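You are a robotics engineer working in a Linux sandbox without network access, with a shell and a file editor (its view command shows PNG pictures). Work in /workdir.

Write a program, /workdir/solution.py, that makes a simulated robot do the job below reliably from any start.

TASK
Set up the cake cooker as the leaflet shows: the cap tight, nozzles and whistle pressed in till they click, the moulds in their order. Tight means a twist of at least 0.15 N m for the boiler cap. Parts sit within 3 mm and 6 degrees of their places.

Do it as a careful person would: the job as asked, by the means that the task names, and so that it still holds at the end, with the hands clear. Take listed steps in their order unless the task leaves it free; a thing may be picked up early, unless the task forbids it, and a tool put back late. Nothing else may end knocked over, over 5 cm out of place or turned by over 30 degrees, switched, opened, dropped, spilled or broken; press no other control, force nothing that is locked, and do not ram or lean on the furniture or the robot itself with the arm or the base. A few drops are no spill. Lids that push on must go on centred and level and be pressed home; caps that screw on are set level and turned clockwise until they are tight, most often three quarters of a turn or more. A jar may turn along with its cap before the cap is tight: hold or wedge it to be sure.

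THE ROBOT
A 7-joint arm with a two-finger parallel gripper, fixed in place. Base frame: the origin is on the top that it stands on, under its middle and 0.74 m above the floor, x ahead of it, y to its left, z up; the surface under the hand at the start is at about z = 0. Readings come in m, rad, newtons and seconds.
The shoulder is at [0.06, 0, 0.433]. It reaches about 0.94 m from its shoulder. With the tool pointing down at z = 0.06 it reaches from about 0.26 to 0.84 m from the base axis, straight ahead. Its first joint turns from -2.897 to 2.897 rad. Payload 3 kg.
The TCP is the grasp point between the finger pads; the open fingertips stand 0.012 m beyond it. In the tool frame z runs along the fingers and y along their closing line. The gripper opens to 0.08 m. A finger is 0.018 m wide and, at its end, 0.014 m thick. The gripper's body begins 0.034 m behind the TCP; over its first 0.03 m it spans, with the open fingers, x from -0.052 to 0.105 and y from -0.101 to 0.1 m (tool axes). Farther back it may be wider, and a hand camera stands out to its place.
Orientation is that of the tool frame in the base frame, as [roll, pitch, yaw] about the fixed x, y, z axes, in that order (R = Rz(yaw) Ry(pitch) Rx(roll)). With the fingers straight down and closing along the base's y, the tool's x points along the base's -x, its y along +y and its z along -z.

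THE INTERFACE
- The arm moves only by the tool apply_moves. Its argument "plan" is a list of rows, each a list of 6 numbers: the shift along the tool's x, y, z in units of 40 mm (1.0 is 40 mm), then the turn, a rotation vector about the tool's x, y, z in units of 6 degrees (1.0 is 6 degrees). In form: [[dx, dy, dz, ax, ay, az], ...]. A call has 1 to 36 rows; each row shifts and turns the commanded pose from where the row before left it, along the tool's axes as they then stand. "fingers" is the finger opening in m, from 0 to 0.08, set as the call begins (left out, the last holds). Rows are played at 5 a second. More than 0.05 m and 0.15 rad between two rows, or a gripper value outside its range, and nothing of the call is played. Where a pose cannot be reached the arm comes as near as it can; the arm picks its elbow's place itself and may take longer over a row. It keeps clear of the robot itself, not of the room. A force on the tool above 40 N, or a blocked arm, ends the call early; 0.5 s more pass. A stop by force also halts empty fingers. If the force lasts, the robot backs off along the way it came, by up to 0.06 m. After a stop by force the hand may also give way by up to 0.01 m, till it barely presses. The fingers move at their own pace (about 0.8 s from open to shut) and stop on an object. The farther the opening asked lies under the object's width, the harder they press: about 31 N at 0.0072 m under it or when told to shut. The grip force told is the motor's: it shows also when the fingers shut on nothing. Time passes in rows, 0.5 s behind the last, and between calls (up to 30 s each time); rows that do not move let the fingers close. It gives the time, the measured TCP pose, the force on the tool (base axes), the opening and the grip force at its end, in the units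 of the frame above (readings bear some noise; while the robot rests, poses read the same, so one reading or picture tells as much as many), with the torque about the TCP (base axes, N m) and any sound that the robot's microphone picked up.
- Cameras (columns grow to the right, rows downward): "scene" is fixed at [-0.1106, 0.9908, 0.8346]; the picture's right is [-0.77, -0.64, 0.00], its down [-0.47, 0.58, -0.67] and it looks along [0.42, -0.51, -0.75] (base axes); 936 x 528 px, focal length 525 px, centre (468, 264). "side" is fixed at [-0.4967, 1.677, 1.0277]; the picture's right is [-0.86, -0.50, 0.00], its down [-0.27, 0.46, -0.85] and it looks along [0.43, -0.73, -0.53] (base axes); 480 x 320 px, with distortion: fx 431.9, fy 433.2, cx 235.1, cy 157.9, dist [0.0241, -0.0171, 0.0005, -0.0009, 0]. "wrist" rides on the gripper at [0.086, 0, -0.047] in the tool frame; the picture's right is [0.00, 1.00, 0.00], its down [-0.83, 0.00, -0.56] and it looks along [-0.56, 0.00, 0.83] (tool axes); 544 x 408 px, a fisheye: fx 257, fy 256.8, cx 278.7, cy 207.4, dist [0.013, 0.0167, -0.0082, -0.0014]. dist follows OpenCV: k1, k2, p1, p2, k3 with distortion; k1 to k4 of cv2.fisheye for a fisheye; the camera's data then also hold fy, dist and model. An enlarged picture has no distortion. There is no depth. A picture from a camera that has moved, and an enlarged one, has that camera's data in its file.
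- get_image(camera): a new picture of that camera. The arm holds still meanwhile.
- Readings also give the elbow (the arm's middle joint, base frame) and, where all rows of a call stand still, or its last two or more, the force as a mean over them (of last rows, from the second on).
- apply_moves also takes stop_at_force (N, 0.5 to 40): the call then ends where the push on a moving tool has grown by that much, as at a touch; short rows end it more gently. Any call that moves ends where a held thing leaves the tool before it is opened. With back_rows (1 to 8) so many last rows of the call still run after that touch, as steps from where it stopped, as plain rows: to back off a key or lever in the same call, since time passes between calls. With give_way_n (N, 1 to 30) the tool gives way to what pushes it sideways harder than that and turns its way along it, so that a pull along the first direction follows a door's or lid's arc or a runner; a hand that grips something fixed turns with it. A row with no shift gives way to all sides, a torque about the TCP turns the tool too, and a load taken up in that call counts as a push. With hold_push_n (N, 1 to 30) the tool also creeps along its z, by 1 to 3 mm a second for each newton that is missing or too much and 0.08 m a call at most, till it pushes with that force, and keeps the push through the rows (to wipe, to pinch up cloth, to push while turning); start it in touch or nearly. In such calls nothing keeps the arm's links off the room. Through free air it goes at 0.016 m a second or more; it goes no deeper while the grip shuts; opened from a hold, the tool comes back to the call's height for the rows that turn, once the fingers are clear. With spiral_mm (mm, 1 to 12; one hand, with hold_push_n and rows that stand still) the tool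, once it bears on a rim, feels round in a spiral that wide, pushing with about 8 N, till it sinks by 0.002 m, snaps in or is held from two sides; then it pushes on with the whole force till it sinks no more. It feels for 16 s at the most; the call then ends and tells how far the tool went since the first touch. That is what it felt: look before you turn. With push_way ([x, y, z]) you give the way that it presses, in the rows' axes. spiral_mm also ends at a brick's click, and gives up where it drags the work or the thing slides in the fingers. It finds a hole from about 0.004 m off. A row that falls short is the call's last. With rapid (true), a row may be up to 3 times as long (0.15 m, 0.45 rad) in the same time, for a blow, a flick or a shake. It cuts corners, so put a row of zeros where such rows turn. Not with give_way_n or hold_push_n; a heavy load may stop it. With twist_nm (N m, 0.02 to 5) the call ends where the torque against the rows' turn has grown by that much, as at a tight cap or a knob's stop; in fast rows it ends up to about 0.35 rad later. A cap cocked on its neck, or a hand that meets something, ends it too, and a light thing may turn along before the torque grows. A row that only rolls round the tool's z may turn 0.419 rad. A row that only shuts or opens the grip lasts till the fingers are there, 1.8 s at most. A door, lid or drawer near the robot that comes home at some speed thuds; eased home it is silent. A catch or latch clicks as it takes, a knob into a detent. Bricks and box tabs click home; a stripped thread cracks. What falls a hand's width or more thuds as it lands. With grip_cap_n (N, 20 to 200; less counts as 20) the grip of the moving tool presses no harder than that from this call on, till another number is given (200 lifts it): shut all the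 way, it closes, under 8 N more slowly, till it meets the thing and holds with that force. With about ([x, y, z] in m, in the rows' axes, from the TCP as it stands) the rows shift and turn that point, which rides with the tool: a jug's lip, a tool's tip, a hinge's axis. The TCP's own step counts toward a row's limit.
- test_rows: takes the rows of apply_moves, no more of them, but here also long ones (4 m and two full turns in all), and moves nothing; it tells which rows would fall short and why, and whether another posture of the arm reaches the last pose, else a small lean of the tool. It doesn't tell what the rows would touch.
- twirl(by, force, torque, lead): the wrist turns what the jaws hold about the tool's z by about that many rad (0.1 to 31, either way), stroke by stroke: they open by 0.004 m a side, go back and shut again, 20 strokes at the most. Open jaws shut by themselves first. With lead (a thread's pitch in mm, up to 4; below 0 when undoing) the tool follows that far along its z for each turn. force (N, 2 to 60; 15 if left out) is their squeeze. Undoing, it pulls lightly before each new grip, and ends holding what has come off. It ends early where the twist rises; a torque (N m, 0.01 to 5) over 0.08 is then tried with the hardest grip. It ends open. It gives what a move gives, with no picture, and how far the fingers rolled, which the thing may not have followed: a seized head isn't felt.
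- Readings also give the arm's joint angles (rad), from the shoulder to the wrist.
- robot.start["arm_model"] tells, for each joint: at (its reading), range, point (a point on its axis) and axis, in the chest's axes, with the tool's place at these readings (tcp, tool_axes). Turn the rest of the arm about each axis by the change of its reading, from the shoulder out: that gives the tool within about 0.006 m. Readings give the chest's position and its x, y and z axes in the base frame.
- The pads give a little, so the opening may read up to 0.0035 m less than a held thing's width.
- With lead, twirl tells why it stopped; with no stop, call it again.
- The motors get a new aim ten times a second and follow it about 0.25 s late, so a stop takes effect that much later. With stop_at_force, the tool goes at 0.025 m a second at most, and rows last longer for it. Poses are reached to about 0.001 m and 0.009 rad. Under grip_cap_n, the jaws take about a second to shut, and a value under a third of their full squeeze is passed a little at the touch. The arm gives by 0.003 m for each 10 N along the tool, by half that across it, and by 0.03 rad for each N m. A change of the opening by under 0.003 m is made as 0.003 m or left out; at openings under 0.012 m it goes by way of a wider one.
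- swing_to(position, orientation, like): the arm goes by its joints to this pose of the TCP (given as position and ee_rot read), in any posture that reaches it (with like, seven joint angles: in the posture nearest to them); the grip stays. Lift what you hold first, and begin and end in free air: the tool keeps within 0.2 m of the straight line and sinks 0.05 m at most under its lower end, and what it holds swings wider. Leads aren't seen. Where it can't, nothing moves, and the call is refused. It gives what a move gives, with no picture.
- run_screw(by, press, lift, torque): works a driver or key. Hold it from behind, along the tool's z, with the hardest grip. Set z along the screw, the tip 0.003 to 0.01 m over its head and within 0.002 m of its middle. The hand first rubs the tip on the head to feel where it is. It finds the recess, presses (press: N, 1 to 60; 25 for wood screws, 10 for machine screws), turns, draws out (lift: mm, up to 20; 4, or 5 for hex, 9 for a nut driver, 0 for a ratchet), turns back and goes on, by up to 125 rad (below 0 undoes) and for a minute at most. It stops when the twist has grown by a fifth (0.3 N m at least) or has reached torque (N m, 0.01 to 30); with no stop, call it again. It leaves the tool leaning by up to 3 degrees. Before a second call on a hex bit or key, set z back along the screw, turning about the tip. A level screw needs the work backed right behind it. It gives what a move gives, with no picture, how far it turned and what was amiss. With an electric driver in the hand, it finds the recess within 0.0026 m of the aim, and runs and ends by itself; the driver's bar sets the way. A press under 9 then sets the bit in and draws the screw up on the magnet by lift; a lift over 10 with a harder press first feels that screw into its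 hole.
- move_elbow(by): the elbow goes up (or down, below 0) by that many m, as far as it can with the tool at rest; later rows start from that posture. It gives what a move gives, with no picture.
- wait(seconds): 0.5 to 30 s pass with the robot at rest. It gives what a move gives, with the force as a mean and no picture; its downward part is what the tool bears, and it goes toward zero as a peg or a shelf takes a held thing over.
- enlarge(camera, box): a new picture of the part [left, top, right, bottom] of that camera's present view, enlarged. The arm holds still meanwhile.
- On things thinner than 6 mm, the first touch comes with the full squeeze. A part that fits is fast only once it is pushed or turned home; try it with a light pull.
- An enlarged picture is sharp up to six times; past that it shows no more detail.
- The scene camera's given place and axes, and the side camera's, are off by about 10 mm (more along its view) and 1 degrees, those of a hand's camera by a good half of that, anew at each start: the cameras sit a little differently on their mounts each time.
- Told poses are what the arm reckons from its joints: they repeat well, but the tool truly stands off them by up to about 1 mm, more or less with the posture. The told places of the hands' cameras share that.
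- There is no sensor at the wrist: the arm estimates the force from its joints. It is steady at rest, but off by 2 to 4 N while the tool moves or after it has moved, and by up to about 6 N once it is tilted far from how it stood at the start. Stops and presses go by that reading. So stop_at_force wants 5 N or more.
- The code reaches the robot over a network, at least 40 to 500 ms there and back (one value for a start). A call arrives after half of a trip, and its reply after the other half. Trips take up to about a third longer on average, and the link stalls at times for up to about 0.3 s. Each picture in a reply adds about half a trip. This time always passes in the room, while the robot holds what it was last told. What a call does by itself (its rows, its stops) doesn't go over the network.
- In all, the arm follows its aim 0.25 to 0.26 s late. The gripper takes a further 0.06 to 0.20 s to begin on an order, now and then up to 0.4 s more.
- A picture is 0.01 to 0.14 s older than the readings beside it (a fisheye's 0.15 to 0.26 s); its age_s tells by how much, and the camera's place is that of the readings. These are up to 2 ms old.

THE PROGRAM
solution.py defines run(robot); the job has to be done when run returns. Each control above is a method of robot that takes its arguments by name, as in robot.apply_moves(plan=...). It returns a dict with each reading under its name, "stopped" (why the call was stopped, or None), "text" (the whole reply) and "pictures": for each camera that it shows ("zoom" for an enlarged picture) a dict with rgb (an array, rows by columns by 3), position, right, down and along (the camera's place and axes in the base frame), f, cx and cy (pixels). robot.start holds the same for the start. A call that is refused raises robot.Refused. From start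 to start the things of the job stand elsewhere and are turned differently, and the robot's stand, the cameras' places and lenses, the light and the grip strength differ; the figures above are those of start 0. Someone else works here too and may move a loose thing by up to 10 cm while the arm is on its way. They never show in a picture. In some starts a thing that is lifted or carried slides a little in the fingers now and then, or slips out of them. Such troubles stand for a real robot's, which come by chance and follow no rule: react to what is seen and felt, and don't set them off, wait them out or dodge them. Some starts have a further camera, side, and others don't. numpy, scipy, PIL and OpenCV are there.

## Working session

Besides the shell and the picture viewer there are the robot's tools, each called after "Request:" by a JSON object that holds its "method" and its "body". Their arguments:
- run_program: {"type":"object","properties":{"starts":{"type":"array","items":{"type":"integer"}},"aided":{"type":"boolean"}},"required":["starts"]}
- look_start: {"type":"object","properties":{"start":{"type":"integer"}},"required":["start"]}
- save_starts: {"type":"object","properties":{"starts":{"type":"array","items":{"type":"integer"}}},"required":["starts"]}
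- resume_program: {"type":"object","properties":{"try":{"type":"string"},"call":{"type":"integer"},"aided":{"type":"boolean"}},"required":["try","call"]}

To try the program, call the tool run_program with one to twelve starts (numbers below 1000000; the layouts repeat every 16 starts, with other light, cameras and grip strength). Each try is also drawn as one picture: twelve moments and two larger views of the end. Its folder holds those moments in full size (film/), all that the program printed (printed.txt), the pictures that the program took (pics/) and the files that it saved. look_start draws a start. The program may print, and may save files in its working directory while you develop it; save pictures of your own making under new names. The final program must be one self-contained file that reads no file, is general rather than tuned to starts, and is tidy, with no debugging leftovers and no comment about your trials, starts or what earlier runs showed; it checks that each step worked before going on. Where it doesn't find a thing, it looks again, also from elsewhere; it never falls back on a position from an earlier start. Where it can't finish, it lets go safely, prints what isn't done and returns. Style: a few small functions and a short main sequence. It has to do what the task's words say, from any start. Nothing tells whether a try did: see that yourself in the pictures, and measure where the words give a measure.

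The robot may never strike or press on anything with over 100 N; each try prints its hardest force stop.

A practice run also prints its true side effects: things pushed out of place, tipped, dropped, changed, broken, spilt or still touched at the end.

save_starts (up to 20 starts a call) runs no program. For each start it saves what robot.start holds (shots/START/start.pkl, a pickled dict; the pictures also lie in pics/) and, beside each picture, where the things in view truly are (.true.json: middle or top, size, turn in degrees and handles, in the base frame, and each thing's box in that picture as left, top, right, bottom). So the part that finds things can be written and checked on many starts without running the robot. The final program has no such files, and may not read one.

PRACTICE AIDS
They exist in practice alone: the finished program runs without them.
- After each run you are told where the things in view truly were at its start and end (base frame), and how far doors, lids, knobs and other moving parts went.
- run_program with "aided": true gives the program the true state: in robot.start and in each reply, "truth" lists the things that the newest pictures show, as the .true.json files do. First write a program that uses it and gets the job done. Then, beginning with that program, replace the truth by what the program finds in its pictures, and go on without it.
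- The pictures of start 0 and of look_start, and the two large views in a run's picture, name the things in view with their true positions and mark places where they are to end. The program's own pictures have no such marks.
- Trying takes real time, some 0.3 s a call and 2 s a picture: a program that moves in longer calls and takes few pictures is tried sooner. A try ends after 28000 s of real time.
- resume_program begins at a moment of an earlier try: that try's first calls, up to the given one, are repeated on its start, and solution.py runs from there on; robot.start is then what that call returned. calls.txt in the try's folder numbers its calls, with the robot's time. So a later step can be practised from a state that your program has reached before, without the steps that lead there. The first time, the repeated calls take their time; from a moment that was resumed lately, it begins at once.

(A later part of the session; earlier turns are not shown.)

```bash
cd /workdir && ls && wc -l src/*.py && cat src/e_arm.py
```

```text
dev
pics
probes
runs
shots
solution.py
src
start0
  251 src/a_geometry.py
  148 src/b_shapes.py
  264 src/c_vision.py
  143 src/d_search.py
  400 src/e_arm.py
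  235 src/f_table.py
  295 src/g_task.py
 1736 total


# ---------------------------------------------------------------- the arm

SHOULDER = np.array([0.06, 0, 0.433])
UPPER_ARM, FOREARM, ELBOW_KINK = 0.3266, 0.3928, 0.2116
DOWN = np.diag([-1.0, 1.0, -1.0])
MID_SPIN, FREE_AIR = -0.785, 0.4
STILL = [0.0] * 6


def polar(pose, spin_near=MID_SPIN):
    """A tool pose as the arm has it: bearing, radius, height, lean (two values) and the last joint's spin."""
    x, y, _ = pose.p - SHOULDER
    bearing = np.arctan2(y, x)
    axes = turn(-bearing * UP) @ pose.R
    lean = unit(np.cross(-UP, axes[:, 2])) * np.radians(angle_between(-UP, axes[:, 2]))
    level = turn(-lean) @ axes @ DOWN
    spin = spin_near + (np.pi - np.arctan2(level[1, 0], level[0, 0]) - spin_near) % (2 * np.pi) - np.pi
    return np.array([bearing, np.hypot(x, y), pose.p[2], lean[0], lean[1], spin])


def from_polar(bearing, radius, height, lean_x, lean_y, spin):
    place = SHOULDER * [1, 1, 0] + radius * heading(bearing) + height * UP
    return Pose(place, turn(bearing * UP) @ turn([lean_x, lean_y, 0]) @ turn(-spin * UP) @ DOWN)


def rows_along(poses, step=0.045, sweep=0.14):
    """The rows that lead through the poses in straight lines."""
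    rows = []
    for start, end in zip(poses, poses[1:]):
        change = start.inverse() @ end
        spin = Rotation.from_matrix(change.R).as_rotvec()
        count = int(max(np.linalg.norm(change.p) / step, np.linalg.norm(spin) / sweep)) + 1
        rows += [(np.r_[change.p @ turn(spin * i / count) / 0.04, np.degrees(spin) / 6] / count).tolist()
                 for i in range(count)]
    return rows


def wrist_frame(pose):
    """The frame behind a tool pose in which the wrist lies: z as the tool's, x towards the shoulder."""
    behind = pose.p - WRIST_BACK * pose.axis
    return Pose(behind, frame_about(pose.axis, SHOULDER - behind))


def wrist_bend(wrist, axis):
    """How far the tool's axis is from the line of the forearm, on the side where the wrist doesn't flip over."""
    span, outward = np.linalg.norm(wrist), unit(wrist * [1, 1, 0])
    corner = np.arccos(np.clip((FOREARM ** 2 + span ** 2 - UPPER_ARM ** 2) / (2 * FOREARM * span), -1, 1))
    forearm_pitch = np.arccos(-wrist[2] / span) - corner - ELBOW_KINK
    return forearm_pitch - np.arctan2(axis @ outward, -axis[2]) + 0.5 * abs(np.cross(outward, axis)[2])


def strain(pose):
    """How awkward a tool pose is for the arm: 0 when easy, infinite when out of the question."""
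    (lean_x, lean_y, spin), behind = polar(pose)[3:], wrist_frame(pose).shifted(-SHOULDER)
    wrist = behind.out(WRIST_JOINT)
    shares = np.array([(0.34 - np.hypot(*behind.p[:2])) / 0.085, (np.linalg.norm(wrist) - 0.65) / 0.062,
                       (0.4 - wrist_bend(wrist, pose.axis)) / 0.4, (abs(spin - MID_SPIN) - 2.2) / 0.85,
                       np.hypot(lean_x, lean_y) / 1.15])
    return np.inf if shares.max() > 1 else 3 * np.sum(np.maximum(shares, 0) ** 3)


def viewpoint(target, distance, spin):
    """A tool pose from which the hand camera sees target, well above the fingers."""
    bearing, sight = polar(Pose(target, DOWN))[0], np.array([-0.33, 0, 0.944])
    axes = from_polar(bearing, 0, 0, 0, 0, np.radians(spin)).R
    place = polar(Pose(target - axes @ (distance * sight + CAMERA.p), axes))
    place[1] = np.clip(place[1], 0.36, 0.7)
    pose = from_polar(*place)
    for _ in range(3):
        pose = Pose(pose.p, turn(np.cross(pose.R @ sight, unit(target - pose.out(CAMERA.p)))) @ pose.R)
    return pose


class Arm:
    """The robot's controls, with its latest readings."""

    def __init__(self, robot):
        self.robot, self.sounds = robot, ""
        self.note(robot.start)

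    def note(self, reply):
        self.pose = Pose(reply["position"], Rotation.from_euler("xyz", reply["ee_rot"]).as_matrix())
        self.opening, self.joints, self.spin = reply["gripper_width"], reply["joint angles"], reply["joint angles"][6]
        self.sounds += str(reply.get("heard", ""))
        self.reply = reply

    def call(self, control, **arguments):
        try:
            return control(**arguments)
        except self.robot.Refused as refusal:
            raise Trouble(str(refusal)) from refusal

    def play(self, rows, **options):
        """Plays rows; tells whether a stop that was asked for has ended them."""
        for first in range(0, len(rows), 36):
            self.note(self.call(self.robot.apply_moves, plan=rows[first:first + 36], **options))
            log('play', len(rows), options, self.reply)
            stop = self.reply["stopped"] or next((key for key in self.reply if "out of reach" in key), None)
            if stop and "asked" not in stop:
                raise Trouble(stop)
            if stop:
                return True
        return False

    def move(self, *poses, step=0.045, **options):
        self.play(rows_along([self.pose, *poses], step) + [STILL], **options)

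    def settle(self, pose):
        """Goes to a pose nearby, and makes up for what the arm falls short."""
        for _ in range(3):
            self.play(rows_along([self.pose, pose], 0.015, 0.05) + [STILL] * 2)
            if np.linalg.norm(self.pose.p - pose.p) < 0.5 * MM:
                return

    def feel(self, *poses, force, step=5 * MM):
        """Goes slowly through the poses; tells whether a touch has stopped it."""
        return self.play(rows_along([self.pose, *poses], step), stop_at_force=force)

    def fingers(self, opening):
        self.play([STILL] * 3, fingers=float(np.clip(opening, 0, 0.08)))

    def reaches(self, poses):
        poses = poses[:-4:len(poses) // 32 + 1] + poses[-4:]
        try:
            return "would fall short" not in self.robot.test_rows(plan=rows_along([self.pose, *poses], 9, 9))
        except self.robot.Refused:
            return False

    def swing(self, pose):
        """Goes to a pose in free air by the joints, into the plainest posture."""
        bearing, *_, spin = polar(pose)
        self.note(self.call(self.robot.swing_to, position=pose.p.tolist(), like=[bearing, 0, 0, 2.2, 0, 0.8, spin],
                            orientation=Rotation.from_matrix(pose.R).as_euler("xyz").tolist()))

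    def picture(self, point, radius):
        """An enlarged picture of the ball with that radius about point."""
        fisheye, spot = self.robot.start["pictures"]["wrist"], (self.pose @ CAMERA).into(point)
        size = np.array(fisheye["rgb"].shape[1::-1])
        half = fisheye["f"] * np.clip(radius / np.linalg.norm(spot), 0.18, 0.62)
        middle = [fisheye["cx"], fisheye["cy"]] + fisheye["f"] * np.arccos(unit(spot)[2]) * unit(spot[:2])
        middle = np.clip(middle, half, size - half)
        box = np.r_[middle - half, middle + half].astype(int).tolist()
        return self.call(self.robot.enlarge, camera="wrist", box=box)["pictures"]["zoom"]


# ---------------------------------------------------------------- keeping clear of things

FINGERTIP, HALF_FINGER, PLAY, WIDEST = 12 * MM, 9 * MM, 10 * MM, 80 * MM
STROKE_STEP = 10
AROUND = turn(np.radians(np.arange(0, 360, STROKE_STEP))[:, None] * UP)


@functools.cache
def hand_points(opening_mm):
    return np.vstack([box.skin(7 * MM) for box in HAND + finger_boxes(opening_mm)])


class Terrain:
    """How high things stand at each place. What clears it also clears it when lifted straight up."""
    CELL = 2 * MM

    def __init__(self, things, spare=None):
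        points = np.vstack([thing.skin(3 * MM) for thing in [ROBOT_STAND, *things]])
        if spare is not None:
            points = points[np.linalg.norm((points - spare)[:, :2], axis=1) > 22 * MM]
        self.top, self.widened = np.zeros((MAP_SIZE[::-1] / self.CELL).astype(int), np.float32), {}
        np.maximum.at(self.top.ravel(), self.cells(points).clip(0, self.top.size - 1), points[:, 2])

    def cells(self, points):
        columns, rows = ((points[:, :2] - MAP_CORNER) / self.CELL + 0.5).astype(int).T
        return rows * self.top.shape[1] + columns

    def heights(self, cells, margin):
        """The height of the highest thing within margin (mm) of each cell."""
        if margin not in self.widened:
            disc = cv2.getStructuringElement(cv2.MORPH_ELLIPSE, (margin + 1, margin + 1))
            self.widened[margin] = cv2.dilate(self.top, disc)
        return self.widened[margin].take(cells, mode="clip")

    def headroom(self, points, margin):
        """How high the points are, at the least, over all that stands within margin (mm) of their places."""
        return (points[:, 2] - self.heights(self.cells(points), margin)).min()

    def wrist_room(self, pose):
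        return self.headroom(wrist_frame(pose).out(WRIST_SPINE), 50) - WRIST_RADIUS

    def may_fit(self, pose, opening):
        """A quick test with a few of the hand's points."""
        return self.headroom(pose.out(hand_points(round(opening / MM))[::23]), 2) > 0

    def crowding(self, pose, opening):
        """How tight a squeeze it is for the hand: 0 with room to spare, infinite if it doesn't fit."""
        hand, room, cost = hand_points(round(opening / MM)), self.wrist_room(pose), np.inf
        if room < 6 * MM:
            return cost
        points, tips = pose.out(hand), hand[:, 2] > -10 * MM
        cells = self.cells(points)
        for margin, next_cost in ((2, 5), (4, 2), (6, 0.8), (10, 0.3), (14, 0)):
            if (points[:, 2] - self.heights(cells, margin) < np.where(tips, 1.5, margin) * MM).any():
                break
            cost = next_cost
        return cost + max(2 - room / (15 * MM), 0)

    def route(self, start, end, opening, held=None, spin=MID_SPIN):
        """Poses that lead up from start, across over all that stands in the way, and down to end.

        A held part (in the tool's frame) is carried low, so that it can't fall far.
        """
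        load = np.vstack([hand_points(round(opening / MM)), *([held.skin(7 * MM)] if held else [])])
        a, b = polar(start, spin), polar(end)
        way = np.linspace(a, b, int(np.abs((b - a) / [0.15, 0.07, 1, 0.3, 0.3, 0.5]).max()) + 2)
        needs = []
        for pose in (from_polar(*values) for values in np.linspace(a, b, 3 * len(way) - 2)):
            points = pose.out(load)
            room = min(self.headroom(points, 24), self.wrist_room(pose), points[:, 2].min() - (0.02 if held else 0.1))
            needs.append(pose.p[2] + 0.02 - room)
        needs = [max(needs[max(3 * i - 3, 0):3 * i + 4]) for i in range(len(way))]
        way[:, 2] = np.maximum(way[:, 2], [min(max(needs[:i + 1]), max(needs[i:])) for i in range(len(way))])
        return [from_polar(*values) for values in way] + [end]


# ---------------------------------------------------------------- choosing a grip

# How awkward a hold is, the tool's pose in the part's frame, and the fingers' opening before and in the grip.
Hold = collections.namedtuple("Hold", "cost grip opening width")

# How awkward a plan is, its tool poses for taking a part and giving it up, the part in the tool's frame,
# the fingers' opening before and in the grip, and whether the part is only set aside.
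Plan = collections.namedtuple("Plan", "cost take give held opening width aside")


@functools.cache
def top_holds(kind):
    """The ways to hold a part by its top, leaning about the closing line.

    A lean that lowers the camera costs more, as it spoils the view of the part's place.
    """
    (width, lowest), holds = np.array(TOPS[kind]) * MM, []
    for degrees, shallow in itertools.product((0, 10, 20, 30, 40, 50, 60, 75, 90), (0, 4 * MM, 9 * MM)):
        for lean in {np.radians(degrees), -np.radians(degrees)}:
            axes = turn([0, lean, 0]) @ DOWN
            height = lowest + (FINGERTIP - shallow) * np.cos(lean) + HALF_FINGER * abs(np.sin(lean))
            cost = lean ** 2 * (1 if lean > 0 else 3) + shallow / (4 * MM)
            holds.append(Hold(cost, Pose(height * UP - shallow * axes[:, 2], axes), width + PLAY, width))
    return holds


def hand_gap(kind, grip, opening):
    """How near the hand comes to a part."""
    return SHAPES[kind].distance(grip.out(hand_points(round(opening / MM)))).min()


@functools.cache
def waist_holds(kind):
    """The ways to hold a part by its waist, from any side; the less of the pads it covers, the higher the cost."""
    width, (low, high), holds = WAISTS[kind][0] * MM, WAISTS[kind][1], []
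    waist = np.linspace(low, high, 60)[:, None] * MM * UP
    for shallow, off_middle in itertools.product((0, 4, 7, 10), (0, -15, 15) if high - low > 50 else (0,)):
        for axes in turn(np.radians(np.arange(-180, 180, 7.5))[:, None] * [0, 1, 0]) @ DOWN:
            grip = Pose(waist.mean(0) + (off_middle * UP - shallow * axes[:, 2]) * MM, axes)
            across, _, along = grip.into(waist).T
            bite = np.minimum(HALF_FINGER - np.abs(across), FINGERTIP - along).max()
            if bite > 3.5 * MM and hand_gap(kind, grip, width + 3 * MM) > 0:
                holds.append(Hold(shallow / 4 + abs(off_middle) / 30, grip, width + PLAY, width))
    return holds


@functools.cache
def rough_holds(kind):
    """Holds for tight places: the hand may stand back or off the part's middle, or be rolled or skewed against it."""
    changes = [(abs(off) / 3 + back / 3 + lean / 5, Pose([off * MM, 0, -back * MM], turn([0, np.radians(lean), 0])))
               for off, back, lean in itertools.product((0, -6, 6), (0, 4, 8), (0, 5))]
    for side in (-1, 1):
        changes += [(2 + mm / 10, Pose([0, side * mm * MM, 0], np.eye(3))) for mm in (10, 20)]
        changes += [(2 + tilt / 8, Pose(0 * UP, turn([side * np.radians(tilt), 0, 0]))) for tilt in (8, 16, 28)]
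        changes += [(2 + skew / 25, Pose(0 * UP, turn(side * np.radians(skew) * UP))) for skew in (20, 40, 65, 90)]
    skin, holds = SHAPES[kind].skin(2 * MM), []
    for hold, (roughness, change) in itertools.product(top_holds(kind) + waist_holds(kind)[::2], changes):
        grip = hold.grip @ change
        across, between, along = grip.into(skin).T
        swept, pinched = (between[(np.abs(across) < HALF_FINGER) & (along < FINGERTIP + depth * MM)]
                          for depth in (1, -3.5))
        if len(pinched) and np.ptp(pinched) > max(np.ptp(swept) - 5 * MM, 0.8 * hold.width):
            opening = 2 * np.abs(swept).max() + PLAY
            if opening <= WIDEST and hand_gap(kind, grip, opening) > 2 * MM:
                holds.append(Hold(hold.cost + roughness, grip, opening, np.ptp(pinched)))
    return sorted(holds, key=lambda hold: hold.cost)


def backed_off(pose):
    """The pose from which the fingers slide over a part: as nearly above as their closing line allows."""
    return pose.shifted(0.025 * unit(UP - pose.R[2, 1] * pose.R[:, 1]))


def hand_poses(poses, grip, terrain, opening):
    """The tool poses that have this grip on a part at one of the poses, as (cost, pose), the best first."""
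    options = []
    for pose in poses:
        axes = frame_about(pose.axis, UP) @ AROUND
        for tool in map(Pose, pose.p + axes @ grip.p, axes @ grip.R):
            askew = abs(tool.R[2, 1])
            if askew < 0.8 and tool.axis[2] < -0.4 and terrain.may_fit(tool, opening):
                cost = strain(tool) + 3 * askew ** 2
                for stop in [tool, backed_off(tool)][:2 if askew > 0.05 else 1]:
                    cost += terrain.crowding(stop, opening) if cost < np.inf else 0
                options.append((cost, tool))
    return sorted((option for option in options if option[0] < np.inf), key=lambda option: option[0])


def leeway(pose):
    """Poses about pose that the arm has to reach as well, to have room for corrections."""
    return [Pose(pose.p, pose.R @ turn(spin * UP)) for spin in (0.15, -0.15, 0)]


def transfers(part, goals, terrain, holds):
    """The easiest ways to bring part to one of the goals with one and the same of its holds."""
    plans = []
    for cost, grip, opening, width in holds(part.kind):
        limit = plans[-1].cost if len(plans) == 80 else np.inf
        takes = hand_poses([part.pose], grip, terrain, opening)[:4] if cost < limit else []
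        takes = [(a, take) for a, take in takes if cost + a < limit and terrain.crowding(take, width) < np.inf]
        gives = hand_poses(goals, grip, terrain, opening)[:4] if takes else []
        for (a, take), (b, give) in itertools.product(takes, gives):
            total = cost + a + b + 0.05 * abs(polar(take)[5] - polar(give)[5])
            plans.append(Plan(total, take, give, part.at(grip.inverse()), opening, width, holds is not top_holds))
        plans = sorted(plans, key=lambda plan: plan.cost)[:80]
    return plans


def plan_transfer(arm, part, goals, terrain, holds):
    """The easiest of the transfers that the arm reaches; None if there is none."""
    @functools.cache
    def way_to(take, opening):
        way = terrain.route(arm.pose, take, opening, spin=arm.spin) + leeway(take)
        return way if arm.reaches(way) else None

    for plan in transfers(part, goals, terrain, holds):
        way = way_to(plan.take, plan.opening)
        onward = terrain.route(plan.take, plan.give.shifted(0.03 * UP), plan.width, plan.held) + leeway(plan.give)
        if way and arm.reaches(way + onward):
            log('plan', part.kind, plan.aside, round(plan.cost, 2), polar(plan.take).round(2), polar(plan.give).round(2), round(plan.opening, 3), holds.__name__)
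            return plan
    return None


def plan_direct(arm, part, goal, others):
    return plan_transfer(arm, part, [goal], Terrain(others, goal.p), top_holds)


def roomy_places(things):
    """The two places on the tray and the board that are farthest from everything and handy for the arm."""
    grid = np.pad(square_grid(0.08, 0.02), ((0, 0), (0, 1)))
    places = np.vstack([thing.pose.out(grid + thing.shape.members[0].shape.high * UP)
                        for thing in things if thing.kind in ("board", "tray")])
    skins = np.vstack([thing.skin(0.01) for thing in things])
    raised = skins[skins[:, 2] > 12 * MM]
    room = np.linalg.norm(places[:, None, :2] - raised[:, :2], axis=-1).min(1).clip(0, 0.1)
    merit = room - 0.2 * np.abs(np.linalg.norm((places - SHOULDER)[:, :2], axis=1) - 0.5)
    best = places[np.argmax(merit)]
    return best, places[np.argmax(merit - (np.linalg.norm(places - best, axis=1) < 0.1))]


def plan_aside(arm, part, goal, others):
    """A way to set part down where there is room and it is handy for going on to goal.

    It is set down as nearly upright as can be; out of a tight place, it is moved just as it lies.
    """
    places, terrain, at_goal = roomy_places(others + [part]), Terrain(others), Terrain(others, goal.p)

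    def onward_cost(rest):
        return min((plan.cost for plan in transfers(rest, [goal], at_goal, top_holds)), default=np.inf)

    tilts = WAISTS[part.kind][2]
    options = [(waist_holds, tilt) for tilt in [tilt for tilt in tilts if tilt < part.tilt + 36] or tilts]
    for holds, tilt in options + [(rough_holds, part.tilt if part.tilt > 5 else tilts[0])]:
        yaws = np.random.permutation(8 if tilt else 1) * np.pi / 4
        rests = sorted((resting(part.kind, place, tilt, yaw) for yaw in yaws for place in places), key=onward_cost)
        poses = [rest.pose.shifted(1.5 * MM * UP) for rest in rests]
        for goals in filter(None, (poses[:4], poses[4:])):
            if plan := plan_transfer(arm, part, goals, terrain, holds):
                return plan
    return None


def plan_stroke(arm, cap, others):
    """The tool poses of the easiest clockwise quarter turn of the cap."""
    terrain, strokes, count = Terrain(others, cap.p), [], 90 // STROKE_STEP + 1
    for cost, grip, opening, _ in top_holds("cap"):
        ring = [Pose(cap.p - THREAD_LENGTH * UP, around) @ grip for around in AROUND[::-1]]
        costs = [strain(tool) + terrain.crowding(tool, opening) for tool in ring]
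        strokes += [(cost + max((costs * 2)[first:first + count]), (ring * 2)[first:first + count])
                    for first in range(len(ring))]
    for cost, stroke in sorted(strokes, key=lambda option: option[0])[:90]:
        way = terrain.route(arm.pose, stroke[0], CAP_WIDTH + PLAY, spin=arm.spin)
        if cost < np.inf and arm.reaches(way + stroke):
            log('stroke', round(cost, 2), polar(stroke[0]).round(2), polar(stroke[-1]).round(2))
            return [pose.shifted(THREAD_LENGTH * UP) for pose in stroke]
    raise Trouble("there is no room for turning the cap")
```

```bash
cd /workdir && cat src/f_table.py
```

```text
# ---------------------------------------------------------------- keeping track of the table

class Table:
    """What is known of the things on the table, and the looking that keeps it up to date."""

    def __init__(self, arm):
        self.arm, self.lens = arm, Lens()
        self.furnishings, self.loose, self.hints, self.guesses = {}, [], [], []
        self.mounted, self.fastened, self.cap_turns = {}, set(), 0.0
        self.held = self.plan = None

    @property
    def boiler(self):
        """The boiler together with the parts that are on it."""
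        return Thing("boiler", Group(BOILER.members + list(self.mounted.values()), BOILER.paint),
                     self.furnishings["boiler"].pose)

    def things(self, but=None):
        fixed = [self.boiler if kind == "boiler" else thing for kind, thing in self.furnishings.items() if kind != but]
        return fixed + [part for part in self.loose if part is not but]

    def screens(self, but=None):
        """The things that may hide others."""
        return [thing for thing in self.things(but) if thing.kind not in ("board", "tray")]

    def missing(self):
        return lacking([step.kind for step in STEPS if step not in self.mounted], self.loose)

    def undone(self):
        return [step for step in STEPS if step not in (self.fastened if step.fastening else self.mounted)]

    def due(self):
        """The steps that may come next: those that the leaflet shows in the same panel as the first one undone."""
        undone = self.undone()
        return [step for step in undone if step.panel == undone[0].panel]

    def goal(self, step):
        return Pose(self.furnishings["boiler"].pose.out(np.r_[step.place, step.height] * MM), np.eye(3))

    def mount(self, step, pose):
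        self.mounted[step] = Thing(step.kind, SHAPES[step.kind], self.furnishings["boiler"].pose.inverse() @ pose)

    def look(self, point, radius):
        return View(self.arm.picture(point, radius), self.lens, self.arm.opening)

    def way_to(self, pose):
        return Terrain(self.things()).route(self.arm.pose, pose, self.arm.opening, self.held, self.arm.spin)

    def travel(self, pose):
        way = self.way_to(pose)
        for leg in (way[:1], way[1:-1], way[-1:]):
            if np.linalg.norm(leg[-1].p - self.arm.pose.p) > 2 * MM or len(leg) > 1:
                self.arm.move(*leg, step=0.03 if self.held else 0.045)

    def go_aloft(self):
        """Goes up into free air, straight or else outward and leaning; tells whether the arm had a way there."""
        bearing, *_, spin = polar(self.arm.pose, self.arm.spin)
        poses = [Pose(np.r_[self.arm.pose.p[:2], FREE_AIR], self.arm.pose.R)]
        poses += [from_polar(bearing + aside, radius, FREE_AIR, 0, lean, hand_spin)
                  for radius, lean in ((0.5, 0), (0.6, -0.5), (0.65, -0.9))
                  for hand_spin in (spin, MID_SPIN) for aside in (0, -0.4, 0.4)]
        for pose in poses:
            if self.arm.reaches(self.way_to(pose)):
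                self.travel(pose)
                return True
        return False

    def untwist(self):
        """If the upper arm or the forearm has rolled far round, swings back into the plainest posture."""
        if (abs(self.arm.joints[2]) > 1.4 or abs(self.arm.joints[4]) > 1.7) and self.go_aloft():
            log('untwist', np.round(self.arm.joints, 1), self.arm.pose.p.round(3))
            self.arm.swing(from_polar(polar(self.arm.pose)[0], 0.5, FREE_AIR, 0, 0, MID_SPIN))

    def views_of(self, target, distance, spins):
        """Pictures of the place about target, from those of several sides that the arm reaches."""
        views, terrain = [], Terrain(self.things())
        for spin in sorted(spins, reverse=bool(self.arm.spin > MID_SPIN)):
            pose = viewpoint(target, distance, spin)
            pose = pose.shifted(max(0.03 - terrain.headroom(pose.out(hand_points(80)), 24), 0) * UP)
            if self.arm.reaches(self.way_to(pose)):
                self.travel(pose)
                views.append(self.look(target, 0.6 * distance))
        return views

    def sweep(self, radius, bearings):
        """Pictures from high up, which need no knowledge of the table."""
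        views = []
        self.go_aloft()
        self.arm.fingers(WIDEST)
        for bearing in bearings:
            target = SHOULDER * [1, 1, 0] + radius * heading(bearing)
            self.arm.swing(viewpoint(target, 0.52, 30))
            self.arm.play([STILL])
            views.append(self.look(target + 0.05 * heading(bearing), 0.35))
        return views

    def find_again(self, kind, views):
        screens = self.screens(kind)
        thing = find_furnishing(kind, views, screens)
        log(kind, thing.pose.p.round(4), np.degrees(np.arctan2(thing.pose.R[1, 0], thing.pose.R[0, 0])).round(1), round(belief(thing, views, screens, 0.3), 2))
        if belief(thing, views, screens, 0.3) > (0.45 if kind == "leaflet" else 0.3):
            self.furnishings[kind] = thing

    def first_look(self):
        """Finds the large things, learns how the camera sits, and then finds the parts."""
        views = []
        for radius, bearings in SWEEPS:
            views += self.sweep(radius, bearings)
            self.lens.balance(views)
            for reaches in ((25, 15, 8, 4, 3, 2), (8, 4, 2, 1.5)):
                calibrate([find_furnishing("boiler", views)], views, reaches)
            for kind in FURNISHINGS:
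                self.find_again(kind, views)
            if len(self.furnishings) == len(FURNISHINGS):
                break
        else:
            raise Lost(f"can't find the {lacking(list(FURNISHINGS), self.furnishings.values())[0]}")
        for kind, distance, spins in (("tray", 0.33, (-170, -20)), ("board", 0.32, (-170, -50, 70)),
                                      ("boiler", 0.26, (-170, -80, 10, 90))):
            views += self.views_of(self.furnishings[kind].middle * [1, 1, 1.5], distance, spins)
        boiler, board = calibrate([self.furnishings["boiler"], self.furnishings["board"]], views, (5, 3, 2, 1.5, 1, 1))
        self.furnishings.update(boiler=boiler, board=board)
        for kind in ("leaflet", "tray"):
            self.furnishings[kind] = fit(self.furnishings[kind], views, self.screens(kind), ON_TABLE, (8, 4, 2))
        log('lens', (self.lens.offset.p / MM).round(1), np.degrees(Rotation.from_matrix(self.lens.offset.R).as_rotvec()).round(2), boiler.pose.p.round(4))
        self.take_stock(views)

    def take_stock(self, views, aim=None):
        """Forgets the parts that the pictures don't bear out, and looks in them for those that are missing.

        A doubtful find counts only where the pictures were aimed; elsewhere it is a hint where to look next.
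        """
        save('stock', self, views)
        gone = [part for part in self.loose if refuted(part, views, self.screens(part))]
        for part in gone: log('refuted', part.kind, part.middle.round(3))
        self.loose, self.hints = [part for part in self.loose if part not in gone], []
        for score, part in find_parts(self.missing(), views, self.things()):
            aimed_at = aim is not None and np.linalg.norm((part.middle - aim)[:2]) < 0.05
            log('found', part.kind, part.middle.round(4), round(part.tilt), round(score, 2), aimed_at)
            if score > (0.42 if aimed_at else SURE):
                self.loose.append(part)
            else:
                self.hints.append(part.middle)
                self.guesses.append((score, part))
        self.hints += [part.middle for part in gone]
        if self.missing(): log('LACKING', self.missing())

    def look_about(self, place):
        """Looks at a place from several sides, and brings all that is known of it up to date."""
        log('look about', place.round(3))
        self.arm.fingers(WIDEST)
        aim = place * [1, 1, 0] + (floor_under(place, self.things()) + 0.02) * UP
        views = self.views_of(aim, 0.28, (-170, -50, 70))
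        if not views:
            return
        if exposure(self.boiler, views, self.screens("boiler")) > 1.2:
            self.track_boiler(views, (10, 5, 3, 2, 1))
        for kind, thing in self.furnishings.items():
            if refuted(self.boiler if kind == "boiler" else thing, views, self.screens(kind), 0.25):
                self.find_again(kind, views)
        for step in [step for step in self.mounted if step not in self.fastened]:
            if not (step is CAP and self.cap_turns):
                self.verify(step, views)
        self.take_stock(views, aim)

    def search(self):
        """Looks from place to place till no part is missing; with no place left, falls back on its best guesses."""
        sweeps, visited = list(SWEEPS), []
        spare = [self.furnishings[kind].middle for kind in ("boiler", "board", "tray")]
        while self.missing():
            hints = [hint for hint in self.hints if all(np.linalg.norm(hint - other) > 0.04 for other in visited)]
            if hints and len(visited) < 8:
                visited.append(hints[0])
                self.look_about(hints[0])
            elif sweeps and (len(sweeps) == len(SWEEPS) or not spare):
                self.take_stock(self.sweep(*sweeps.pop(0)))
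            elif spare:
                self.look_about(spare.pop(0))
            else:
                break
        for score, part in sorted(self.guesses, key=lambda guess: -guess[0]):
            if score > 0.38 and part.kind in self.missing() and not any(overlap(part, other) for other in self.loose):
                self.loose.append(part)
        self.guesses = []

    def verify(self, step, views):
        """Takes a part off the list of mounted ones if the pictures show that it isn't in its place."""
        kept = self.mounted.pop(step)
        part, screens = kept.at(self.goal(step)), self.screens()
        seen = fit(part, views, screens, HELD, (4, 2, 1.5, 1, 1))
        log('verify', step.kind, ((seen.pose.p - part.pose.p) / MM).round(1), round(seen.tilt, 1), round(belief(seen, views, screens), 2), round(exposure(part, views, screens), 2))
        plainly_seen = belief(seen, views, screens) > 0.5 and exposure(part, views, screens) > 0.8
        if plainly_seen and not in_place(seen, part.pose):
            self.loose.append(seen)
        elif not refuted(seen, views, screens):
            self.mounted[step] = kept

    def track_boiler(self, views, reaches, held=()):
        """Brings the boiler's place up to date; tells whether it is still about where it was."""
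        screens = self.screens("boiler") + list(held)
        boiler = fit(self.boiler, views, screens, ON_TABLE, reaches)
        log('boiler', ((boiler.pose.p - self.boiler.pose.p) / MM).round(2), round(belief(boiler, views, screens, 0.01), 2))
        if belief(boiler, views, screens, 0.01) < 0.28:
            return False
        self.furnishings["boiler"] = self.furnishings["boiler"].at(boiler.pose)
        return True

    def examine(self, part, screens, slack):
        """The part as a close picture shows it, or None if it isn't about there."""
        view = self.look(part.middle, part.shape.reach + 0.025)
        fits = [fit(part, [view], screens, slack, (15, 6, 3, 2, 1.5, 1, 0.7, 0.7)[first:]) for first in (3, 1, 0)]
        seen = max(fits, key=lambda thing: belief(thing, [view], screens))
        save('examine', self, [view], part, seen, screens)
        log('examine', part.kind, ((seen.middle - part.middle) / MM).round(2), 'tilt', round(part.tilt, 1), round(seen.tilt, 1), 'belief', round(belief(seen, [view], screens), 2))
        return seen if belief(seen, [view], screens) > 0.35 else None


SWEEPS = [(0.44, np.linspace(1.4, -1.2, 6)), (0.56, np.linspace(-1.8, 1.8, 8))]


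def exposure(thing, views, screens):
    """In how many whole pictures thing shows, all told."""
    return sum(sketch(thing, view, screens)[3] ** 2 for view in views)


def refuted(thing, views, screens, least=0.35):
    return (exposure(thing, views, screens) > 0.6
            and belief(fit(thing, views, screens, LEVEL, (3, 2)), views, screens) < least)


def in_place(part, goal):
    """Whether part sits well; a mould has to stand straight enough to take its lid."""
    return np.linalg.norm(part.pose.p - goal.p) < 3 * MM and part.tilt < (2 if part.kind in MOULDS else 5)
```

```bash
cd /workdir && cat src/g_task.py
```

```text
# ---------------------------------------------------------------- handling the parts

def carried(tool, start, end):
    """The tool pose that goes with a part from one pose to another, without turning about the part's axis."""
    spin = Rotation.align_vectors(end.axis, start.axis)[0].as_matrix()
    return Pose(end.p + spin @ (tool.p - start.p), spin @ tool.R)


def make_room(table, part, goal):
    """A neighbour that keeps the hand from part, and the plan for setting it aside."""
    for other in table.loose:
        rest = [thing for thing in table.things(part) if thing is not other]
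        in_the_way = 0 < np.linalg.norm(other.middle - part.middle) < 0.15 and (
            plan_direct(table.arm, part, goal, rest) or plan_aside(table.arm, part, goal, rest))
        if in_the_way and (plan := plan_aside(table.arm, other, goal, table.things(other))):
            return other, plan
    table.loose.remove(part)
    raise Trouble(f"no grip on the {part.kind} fits", part.middle)


def choose(table):
    """A step that is due, a part and a plan: into its place if that can be, else aside, else making room for it."""
    stuck, awkward = [], []
    for step in table.due():
        goal = table.goal(step)
        parts = sorted((part for part in table.loose if part.kind == step.kind),
                       key=lambda part: np.linalg.norm(part.middle - goal.p))
        for planner, part in itertools.product((plan_direct, plan_aside), parts):
            plan = planner(table.arm, part, goal, table.things(part))
            if plan and (not plan.aside or plan.cost < 6):
                return step, part, plan
            (awkward if plan else stuck).append((step, part, plan))
    if awkward:
        return min(awkward, key=lambda choice: choice[2].cost)
    if not stuck:
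        raise Lost(f"can't find a {table.due()[0].kind}")
    step, part, _ = stuck[0]
    return step, *make_room(table, part, table.goal(step))


def approach(table):
    """Brings the open hand over a part and looks at it closely; gives the step, the part and the plan for it."""
    for _ in range(3):
        step, part, plan = choose(table)
        table.arm.fingers(plan.opening)
        table.travel(backed_off(plan.take).shifted(0.04 * UP))
        table.loose.remove(part)
        seen = None if 5 < part.tilt < 175 else table.examine(part, table.screens(), LEVEL)
        seen = seen or table.examine(part, table.screens(), RESTING)
        if seen is None:
            break
        table.loose.append(seen)
        take = carried(plan.take, part.pose, seen.pose)
        if np.linalg.norm(take.p - plan.take.p) < 4 * MM and angle_between(take.axis, plan.take.axis) < 6:
            if table.arm.reaches([backed_off(take), take]):
                return step, seen, plan._replace(take=take)
    raise Trouble(f"the {part.kind} isn't where it was", part.middle)


def check_grip(arm, width):
    if not -4 * MM < arm.opening - width < 2.5 * MM:
        raise Trouble("the part isn't in the fingers as it should be")


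def reach_down(arm, pose):
    """Slides the open fingers over a part, ready to stop at a touch."""
    arm.move(backed_off(pose))
    arm.settle(backed_off(pose))
    if arm.feel(pose, force=8) and np.linalg.norm(arm.pose.p - pose.p) > 3 * MM:
        raise Trouble("the hand meets something")
    arm.settle(pose)


def pick_up(table, part, plan):
    """Grips a part and lifts it a little. For setting it aside, any hold on it will do."""
    arm = table.arm
    reach_down(arm, plan.take)
    arm.fingers(0)
    table.loose.remove(part)
    width = max(arm.opening, 10 * MM) if plan.aside else plan.width
    check_grip(arm, width)
    table.held, table.plan = plan.held, plan
    arm.play(rows_along([arm.pose, arm.pose.shifted(0.03 * UP)], 0.01))
    check_grip(arm, width)


def let_go(table):
    arm = table.arm
    arm.fingers(arm.opening + PLAY)
    table.held = None
    arm.move(backed_off(arm.pose), backed_off(arm.pose).shifted(0.035 * UP))


def put_down(table, pose):
    """Lowers the held part till it bears, about at that tool pose, and lets go of it."""
    table.travel(pose.shifted(0.075 * UP))
    if table.arm.feel(pose.shifted(-6 * MM * UP), force=6, step=3 * MM):
        table.arm.move(table.arm.pose.shifted(MM * UP))
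    let_go(table)


def line_up(table, step):
    """Looks at the held part and the boiler; gives the tool pose that has the part in its place."""
    arm = table.arm
    check_grip(arm, table.plan.width)
    seen = table.examine(table.held.at(arm.pose @ table.held.pose), [], HELD)
    if seen is None:
        raise Trouble(f"can't see how the {step.kind} sits in the fingers")
    table.held = seen.at(arm.pose.inverse() @ seen.pose)
    view = table.look(table.furnishings["boiler"].pose.out(np.r_[step.place, SOCKET_TOP] * MM), 0.1)
    save('boiler', table, [view], table.boiler, table.boiler, [seen])
    if not table.track_boiler([view], (6, 3, 2, 1.5, 1, 1), [seen]):
        raise Trouble("the boiler isn't where it was", table.boiler.middle)
    return carried(arm.pose, seen.pose, table.goal(step))


def can_place(table, step, home):
    """Whether the hand has room and reach to set its part down at this tool pose."""
    give, terrain = table.plan.give, Terrain(table.things(), table.goal(step).p)
    as_planned = np.linalg.norm(home.p - give.p) < 5 * MM and angle_between(home.axis, give.axis) < 5
    return ((as_planned or terrain.crowding(home, table.arm.opening + PLAY) < np.inf)
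            and table.arm.reaches([home.shifted(0.03 * UP), home]))


def other_side(table, step):
    """Another tool pose from which the part, held as it now is, goes into its place."""
    goal, arm = table.goal(step), table.arm
    for _, give in hand_poses([goal], table.held.pose.inverse(), Terrain(table.things(), goal.p), arm.opening + PLAY):
        if arm.reaches(table.way_to(give.shifted(0.05 * UP)) + leeway(give)):
            log('other side', polar(give).round(2))
            return give
    raise Trouble(f"the {step.kind} has slid too far in the fingers")


def lower_into_place(arm, step, home):
    """Lowers the held part till it bears, and presses it in if it is to click; tells whether it is home."""
    depth = step.depth * MM
    arm.settle(home.shifted((depth + 4 * MM) * UP))
    arm.sounds = ""
    bears = arm.feel(home.shifted(-6 * MM * UP), force=7, step=2 * MM)
    log('lowered', bears, ((arm.pose.p - home.p) / MM).round(1))
    if step.fastening != "click":
        return bears and arm.pose.p[2] - home.p[2] < 3.5 * MM
    for force in (25, 33):
        if not arm.sounds and arm.pose.p[2] - home.p[2] < depth + 2 * MM:
            arm.feel(Pose(np.r_[arm.pose.p[:2], home.p[2] - 0.012], home.R), force=force, step=1.5 * MM)
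            log('pressed', ((arm.pose.p - home.p) / MM).round(1), arm.sounds)
    return bool(arm.sounds) and arm.pose.p[2] - home.p[2] < 3.5 * MM


def put_in_place(table, step):
    """Sets the held part into its place, lets go, and looks whether it sits well."""
    arm, hover, part = table.arm, (step.depth + 16) * MM * UP, table.held
    nudges = itertools.chain([0 * UP], itertools.cycle(1.5 * MM * heading(np.radians([0, 180, 90, 270]))))
    table.travel(table.plan.give.shifted(hover + 0.025 * UP))
    for _ in range(9):
        home = line_up(table, step)
        if not can_place(table, step, home):
            table.plan = table.plan._replace(give=other_side(table, step))
            table.travel(table.plan.give.shifted(hover + 0.025 * UP))
        elif np.linalg.norm(home.p + hover - arm.pose.p) > 5 * MM:
            arm.move(home.shifted(hover))
        elif lower_into_place(arm, step, home.shifted(next(nudges))):
            break
        else:
            arm.move(home.shifted(hover))
    else:
        raise Trouble(f"the {step.kind} doesn't go into its place")
    let_go(table)
    seen = table.examine(part.at(table.goal(step)), table.screens(), HELD)
    table.mount(step, table.goal(step))
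    if step.fastening == "click":
        table.fastened.add(step)
    if seen is None or not in_place(seen, table.goal(step)):
        raise Trouble(f"the {step.kind} doesn't seem to sit well")


def turn_cap(table, stroke, gently):
    """Grips the cap, turns it through the poses and lets it go again.

    Gives the twist that fell away as the fingers opened, and whether a rising twist has cut the turn short.
    """
    arm = table.arm
    arm.fingers(0)
    check_grip(arm, CAP_WIDTH)
    start = arm.pose
    if gently:
        stopped = arm.play(rows_along([start, *stroke], sweep=0.03) + [STILL] * 4)
    else:
        stopped = arm.play(rows_along([start, *stroke], sweep=0.1), twist_nm=TIGHT_TWIST)
    twist = arm.reply["torque"][2]
    table.cap_turns += Rotation.from_matrix(start.R.T @ arm.pose.R).magnitude() / (2 * np.pi)
    arm.fingers(CAP_WIDTH + PLAY)
    log('stroke', gently, stopped, round(table.cap_turns, 2), round(twist - arm.reply["torque"][2], 2), arm.reply['grip_force'], arm.sounds)
    return twist - arm.reply["torque"][2], stopped


def proves_tight(table, poses):
    """Turns the cap on by a few degrees at a time. The torque reads noisily, so the twist has to be high twice."""
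    twists = []
    for pose in poses:
        twists.append(turn_cap(table, [pose], gently=True)[0])
        if sum(twist > TIGHT_TWIST for twist in twists) == 2:
            return True
        if len(twists) > 2 and max(twists[-3:]) < TIGHT_TWIST / 2:
            break
    return False


def tighten(table):
    """Turns the cap down by quarter turns, and measures the twist wherever it resists."""
    arm, ring = table.arm, plan_stroke(table.arm, table.goal(CAP), table.things())

    def sunk(pose, further=0.0):
        return pose.shifted(-min((table.cap_turns + further) * THREAD_PITCH, THREAD_LENGTH) * UP)

    arm.fingers(CAP_WIDTH + PLAY)
    table.travel(backed_off(ring[0]))
    reach_down(arm, sunk(ring[0]))
    resists = False
    for _ in range(20):
        if resists and proves_tight(table, map(sunk, ring[1:])):
            table.mount(CAP, sunk(table.goal(CAP)))
            table.fastened.add(CAP)
            return let_go(table)
        stroke = [sunk(pose, i * STROKE_STEP / 360) for i, pose in enumerate(ring[1:], 1)]
        resists = not resists and (turn_cap(table, stroke, gently=False)[1] or table.cap_turns > 2.2)
        reached = np.argmin([angle_between(pose.R[:, 1], arm.pose.R[:, 1]) for pose in ring])
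        arm.move(*[sunk(pose) for pose in ring[reached::-1]])
        arm.settle(sunk(ring[0]))
    raise Trouble("the cap doesn't get tight")


def take_next_step(table):
    table.untwist()
    if CAP in table.mounted and CAP not in table.fastened:
        return tighten(table)
    step, part, plan = approach(table)
    pick_up(table, part, plan)
    if plan.aside:
        put_down(table, plan.give)
        raise Trouble(f"the {part.kind} had to be set aside first")
    put_in_place(table, step)


def free_hand(table):
    """Puts back what is still in the fingers, and lifts the hand clear."""
    arm = table.arm
    arm.play([STILL] * 2)
    if table.held and arm.opening > 5 * MM:
        table.untwist()
        take = table.plan.take
        put_down(table, carried(take, take @ table.held.pose, take @ table.plan.held.pose))
    elif table.held or arm.pose.p[2] < 0.25:
        with contextlib.suppress(Trouble):
            let_go(table)
    table.untwist()


def assemble(table):
    """Works through the steps, and looks again after every setback and at the end."""
    doubt, setbacks = None, collections.Counter()
    table.search()
    while doubt is not None or table.undone():
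        try:
            if doubt is not None:
                free_hand(table)
                table.look_about(doubt)
                table.search()
                doubt = None
            else:
                log('STEP', table.undone()[0].kind, 't', table.arm.reply['t'], 'cpu', round(time.process_time()))
                take_next_step(table)
                doubt = None if table.undone() else table.boiler.middle
        except Trouble as trouble:
            log('TROUBLE', trouble, table.arm.pose.p.round(3), 't', table.arm.reply['t'])
            setbacks[len(table.undone())] += 1
            if max(setbacks.values()) > 12 or isinstance(trouble, Lost):
                raise
            doubt = table.arm.pose.p if trouble.place is None else trouble.place


def run(robot):
    table = Table(Arm(robot))
    try:
        table.first_look()
        assemble(table)
    except Trouble as trouble:
        print(f"Gave up: {trouble}. Not done:", ", ".join(step.kind for step in table.undone()))
        with contextlib.suppress(Trouble):
            free_hand(table)
    else:
        print("The cake cooker is set up.")
```

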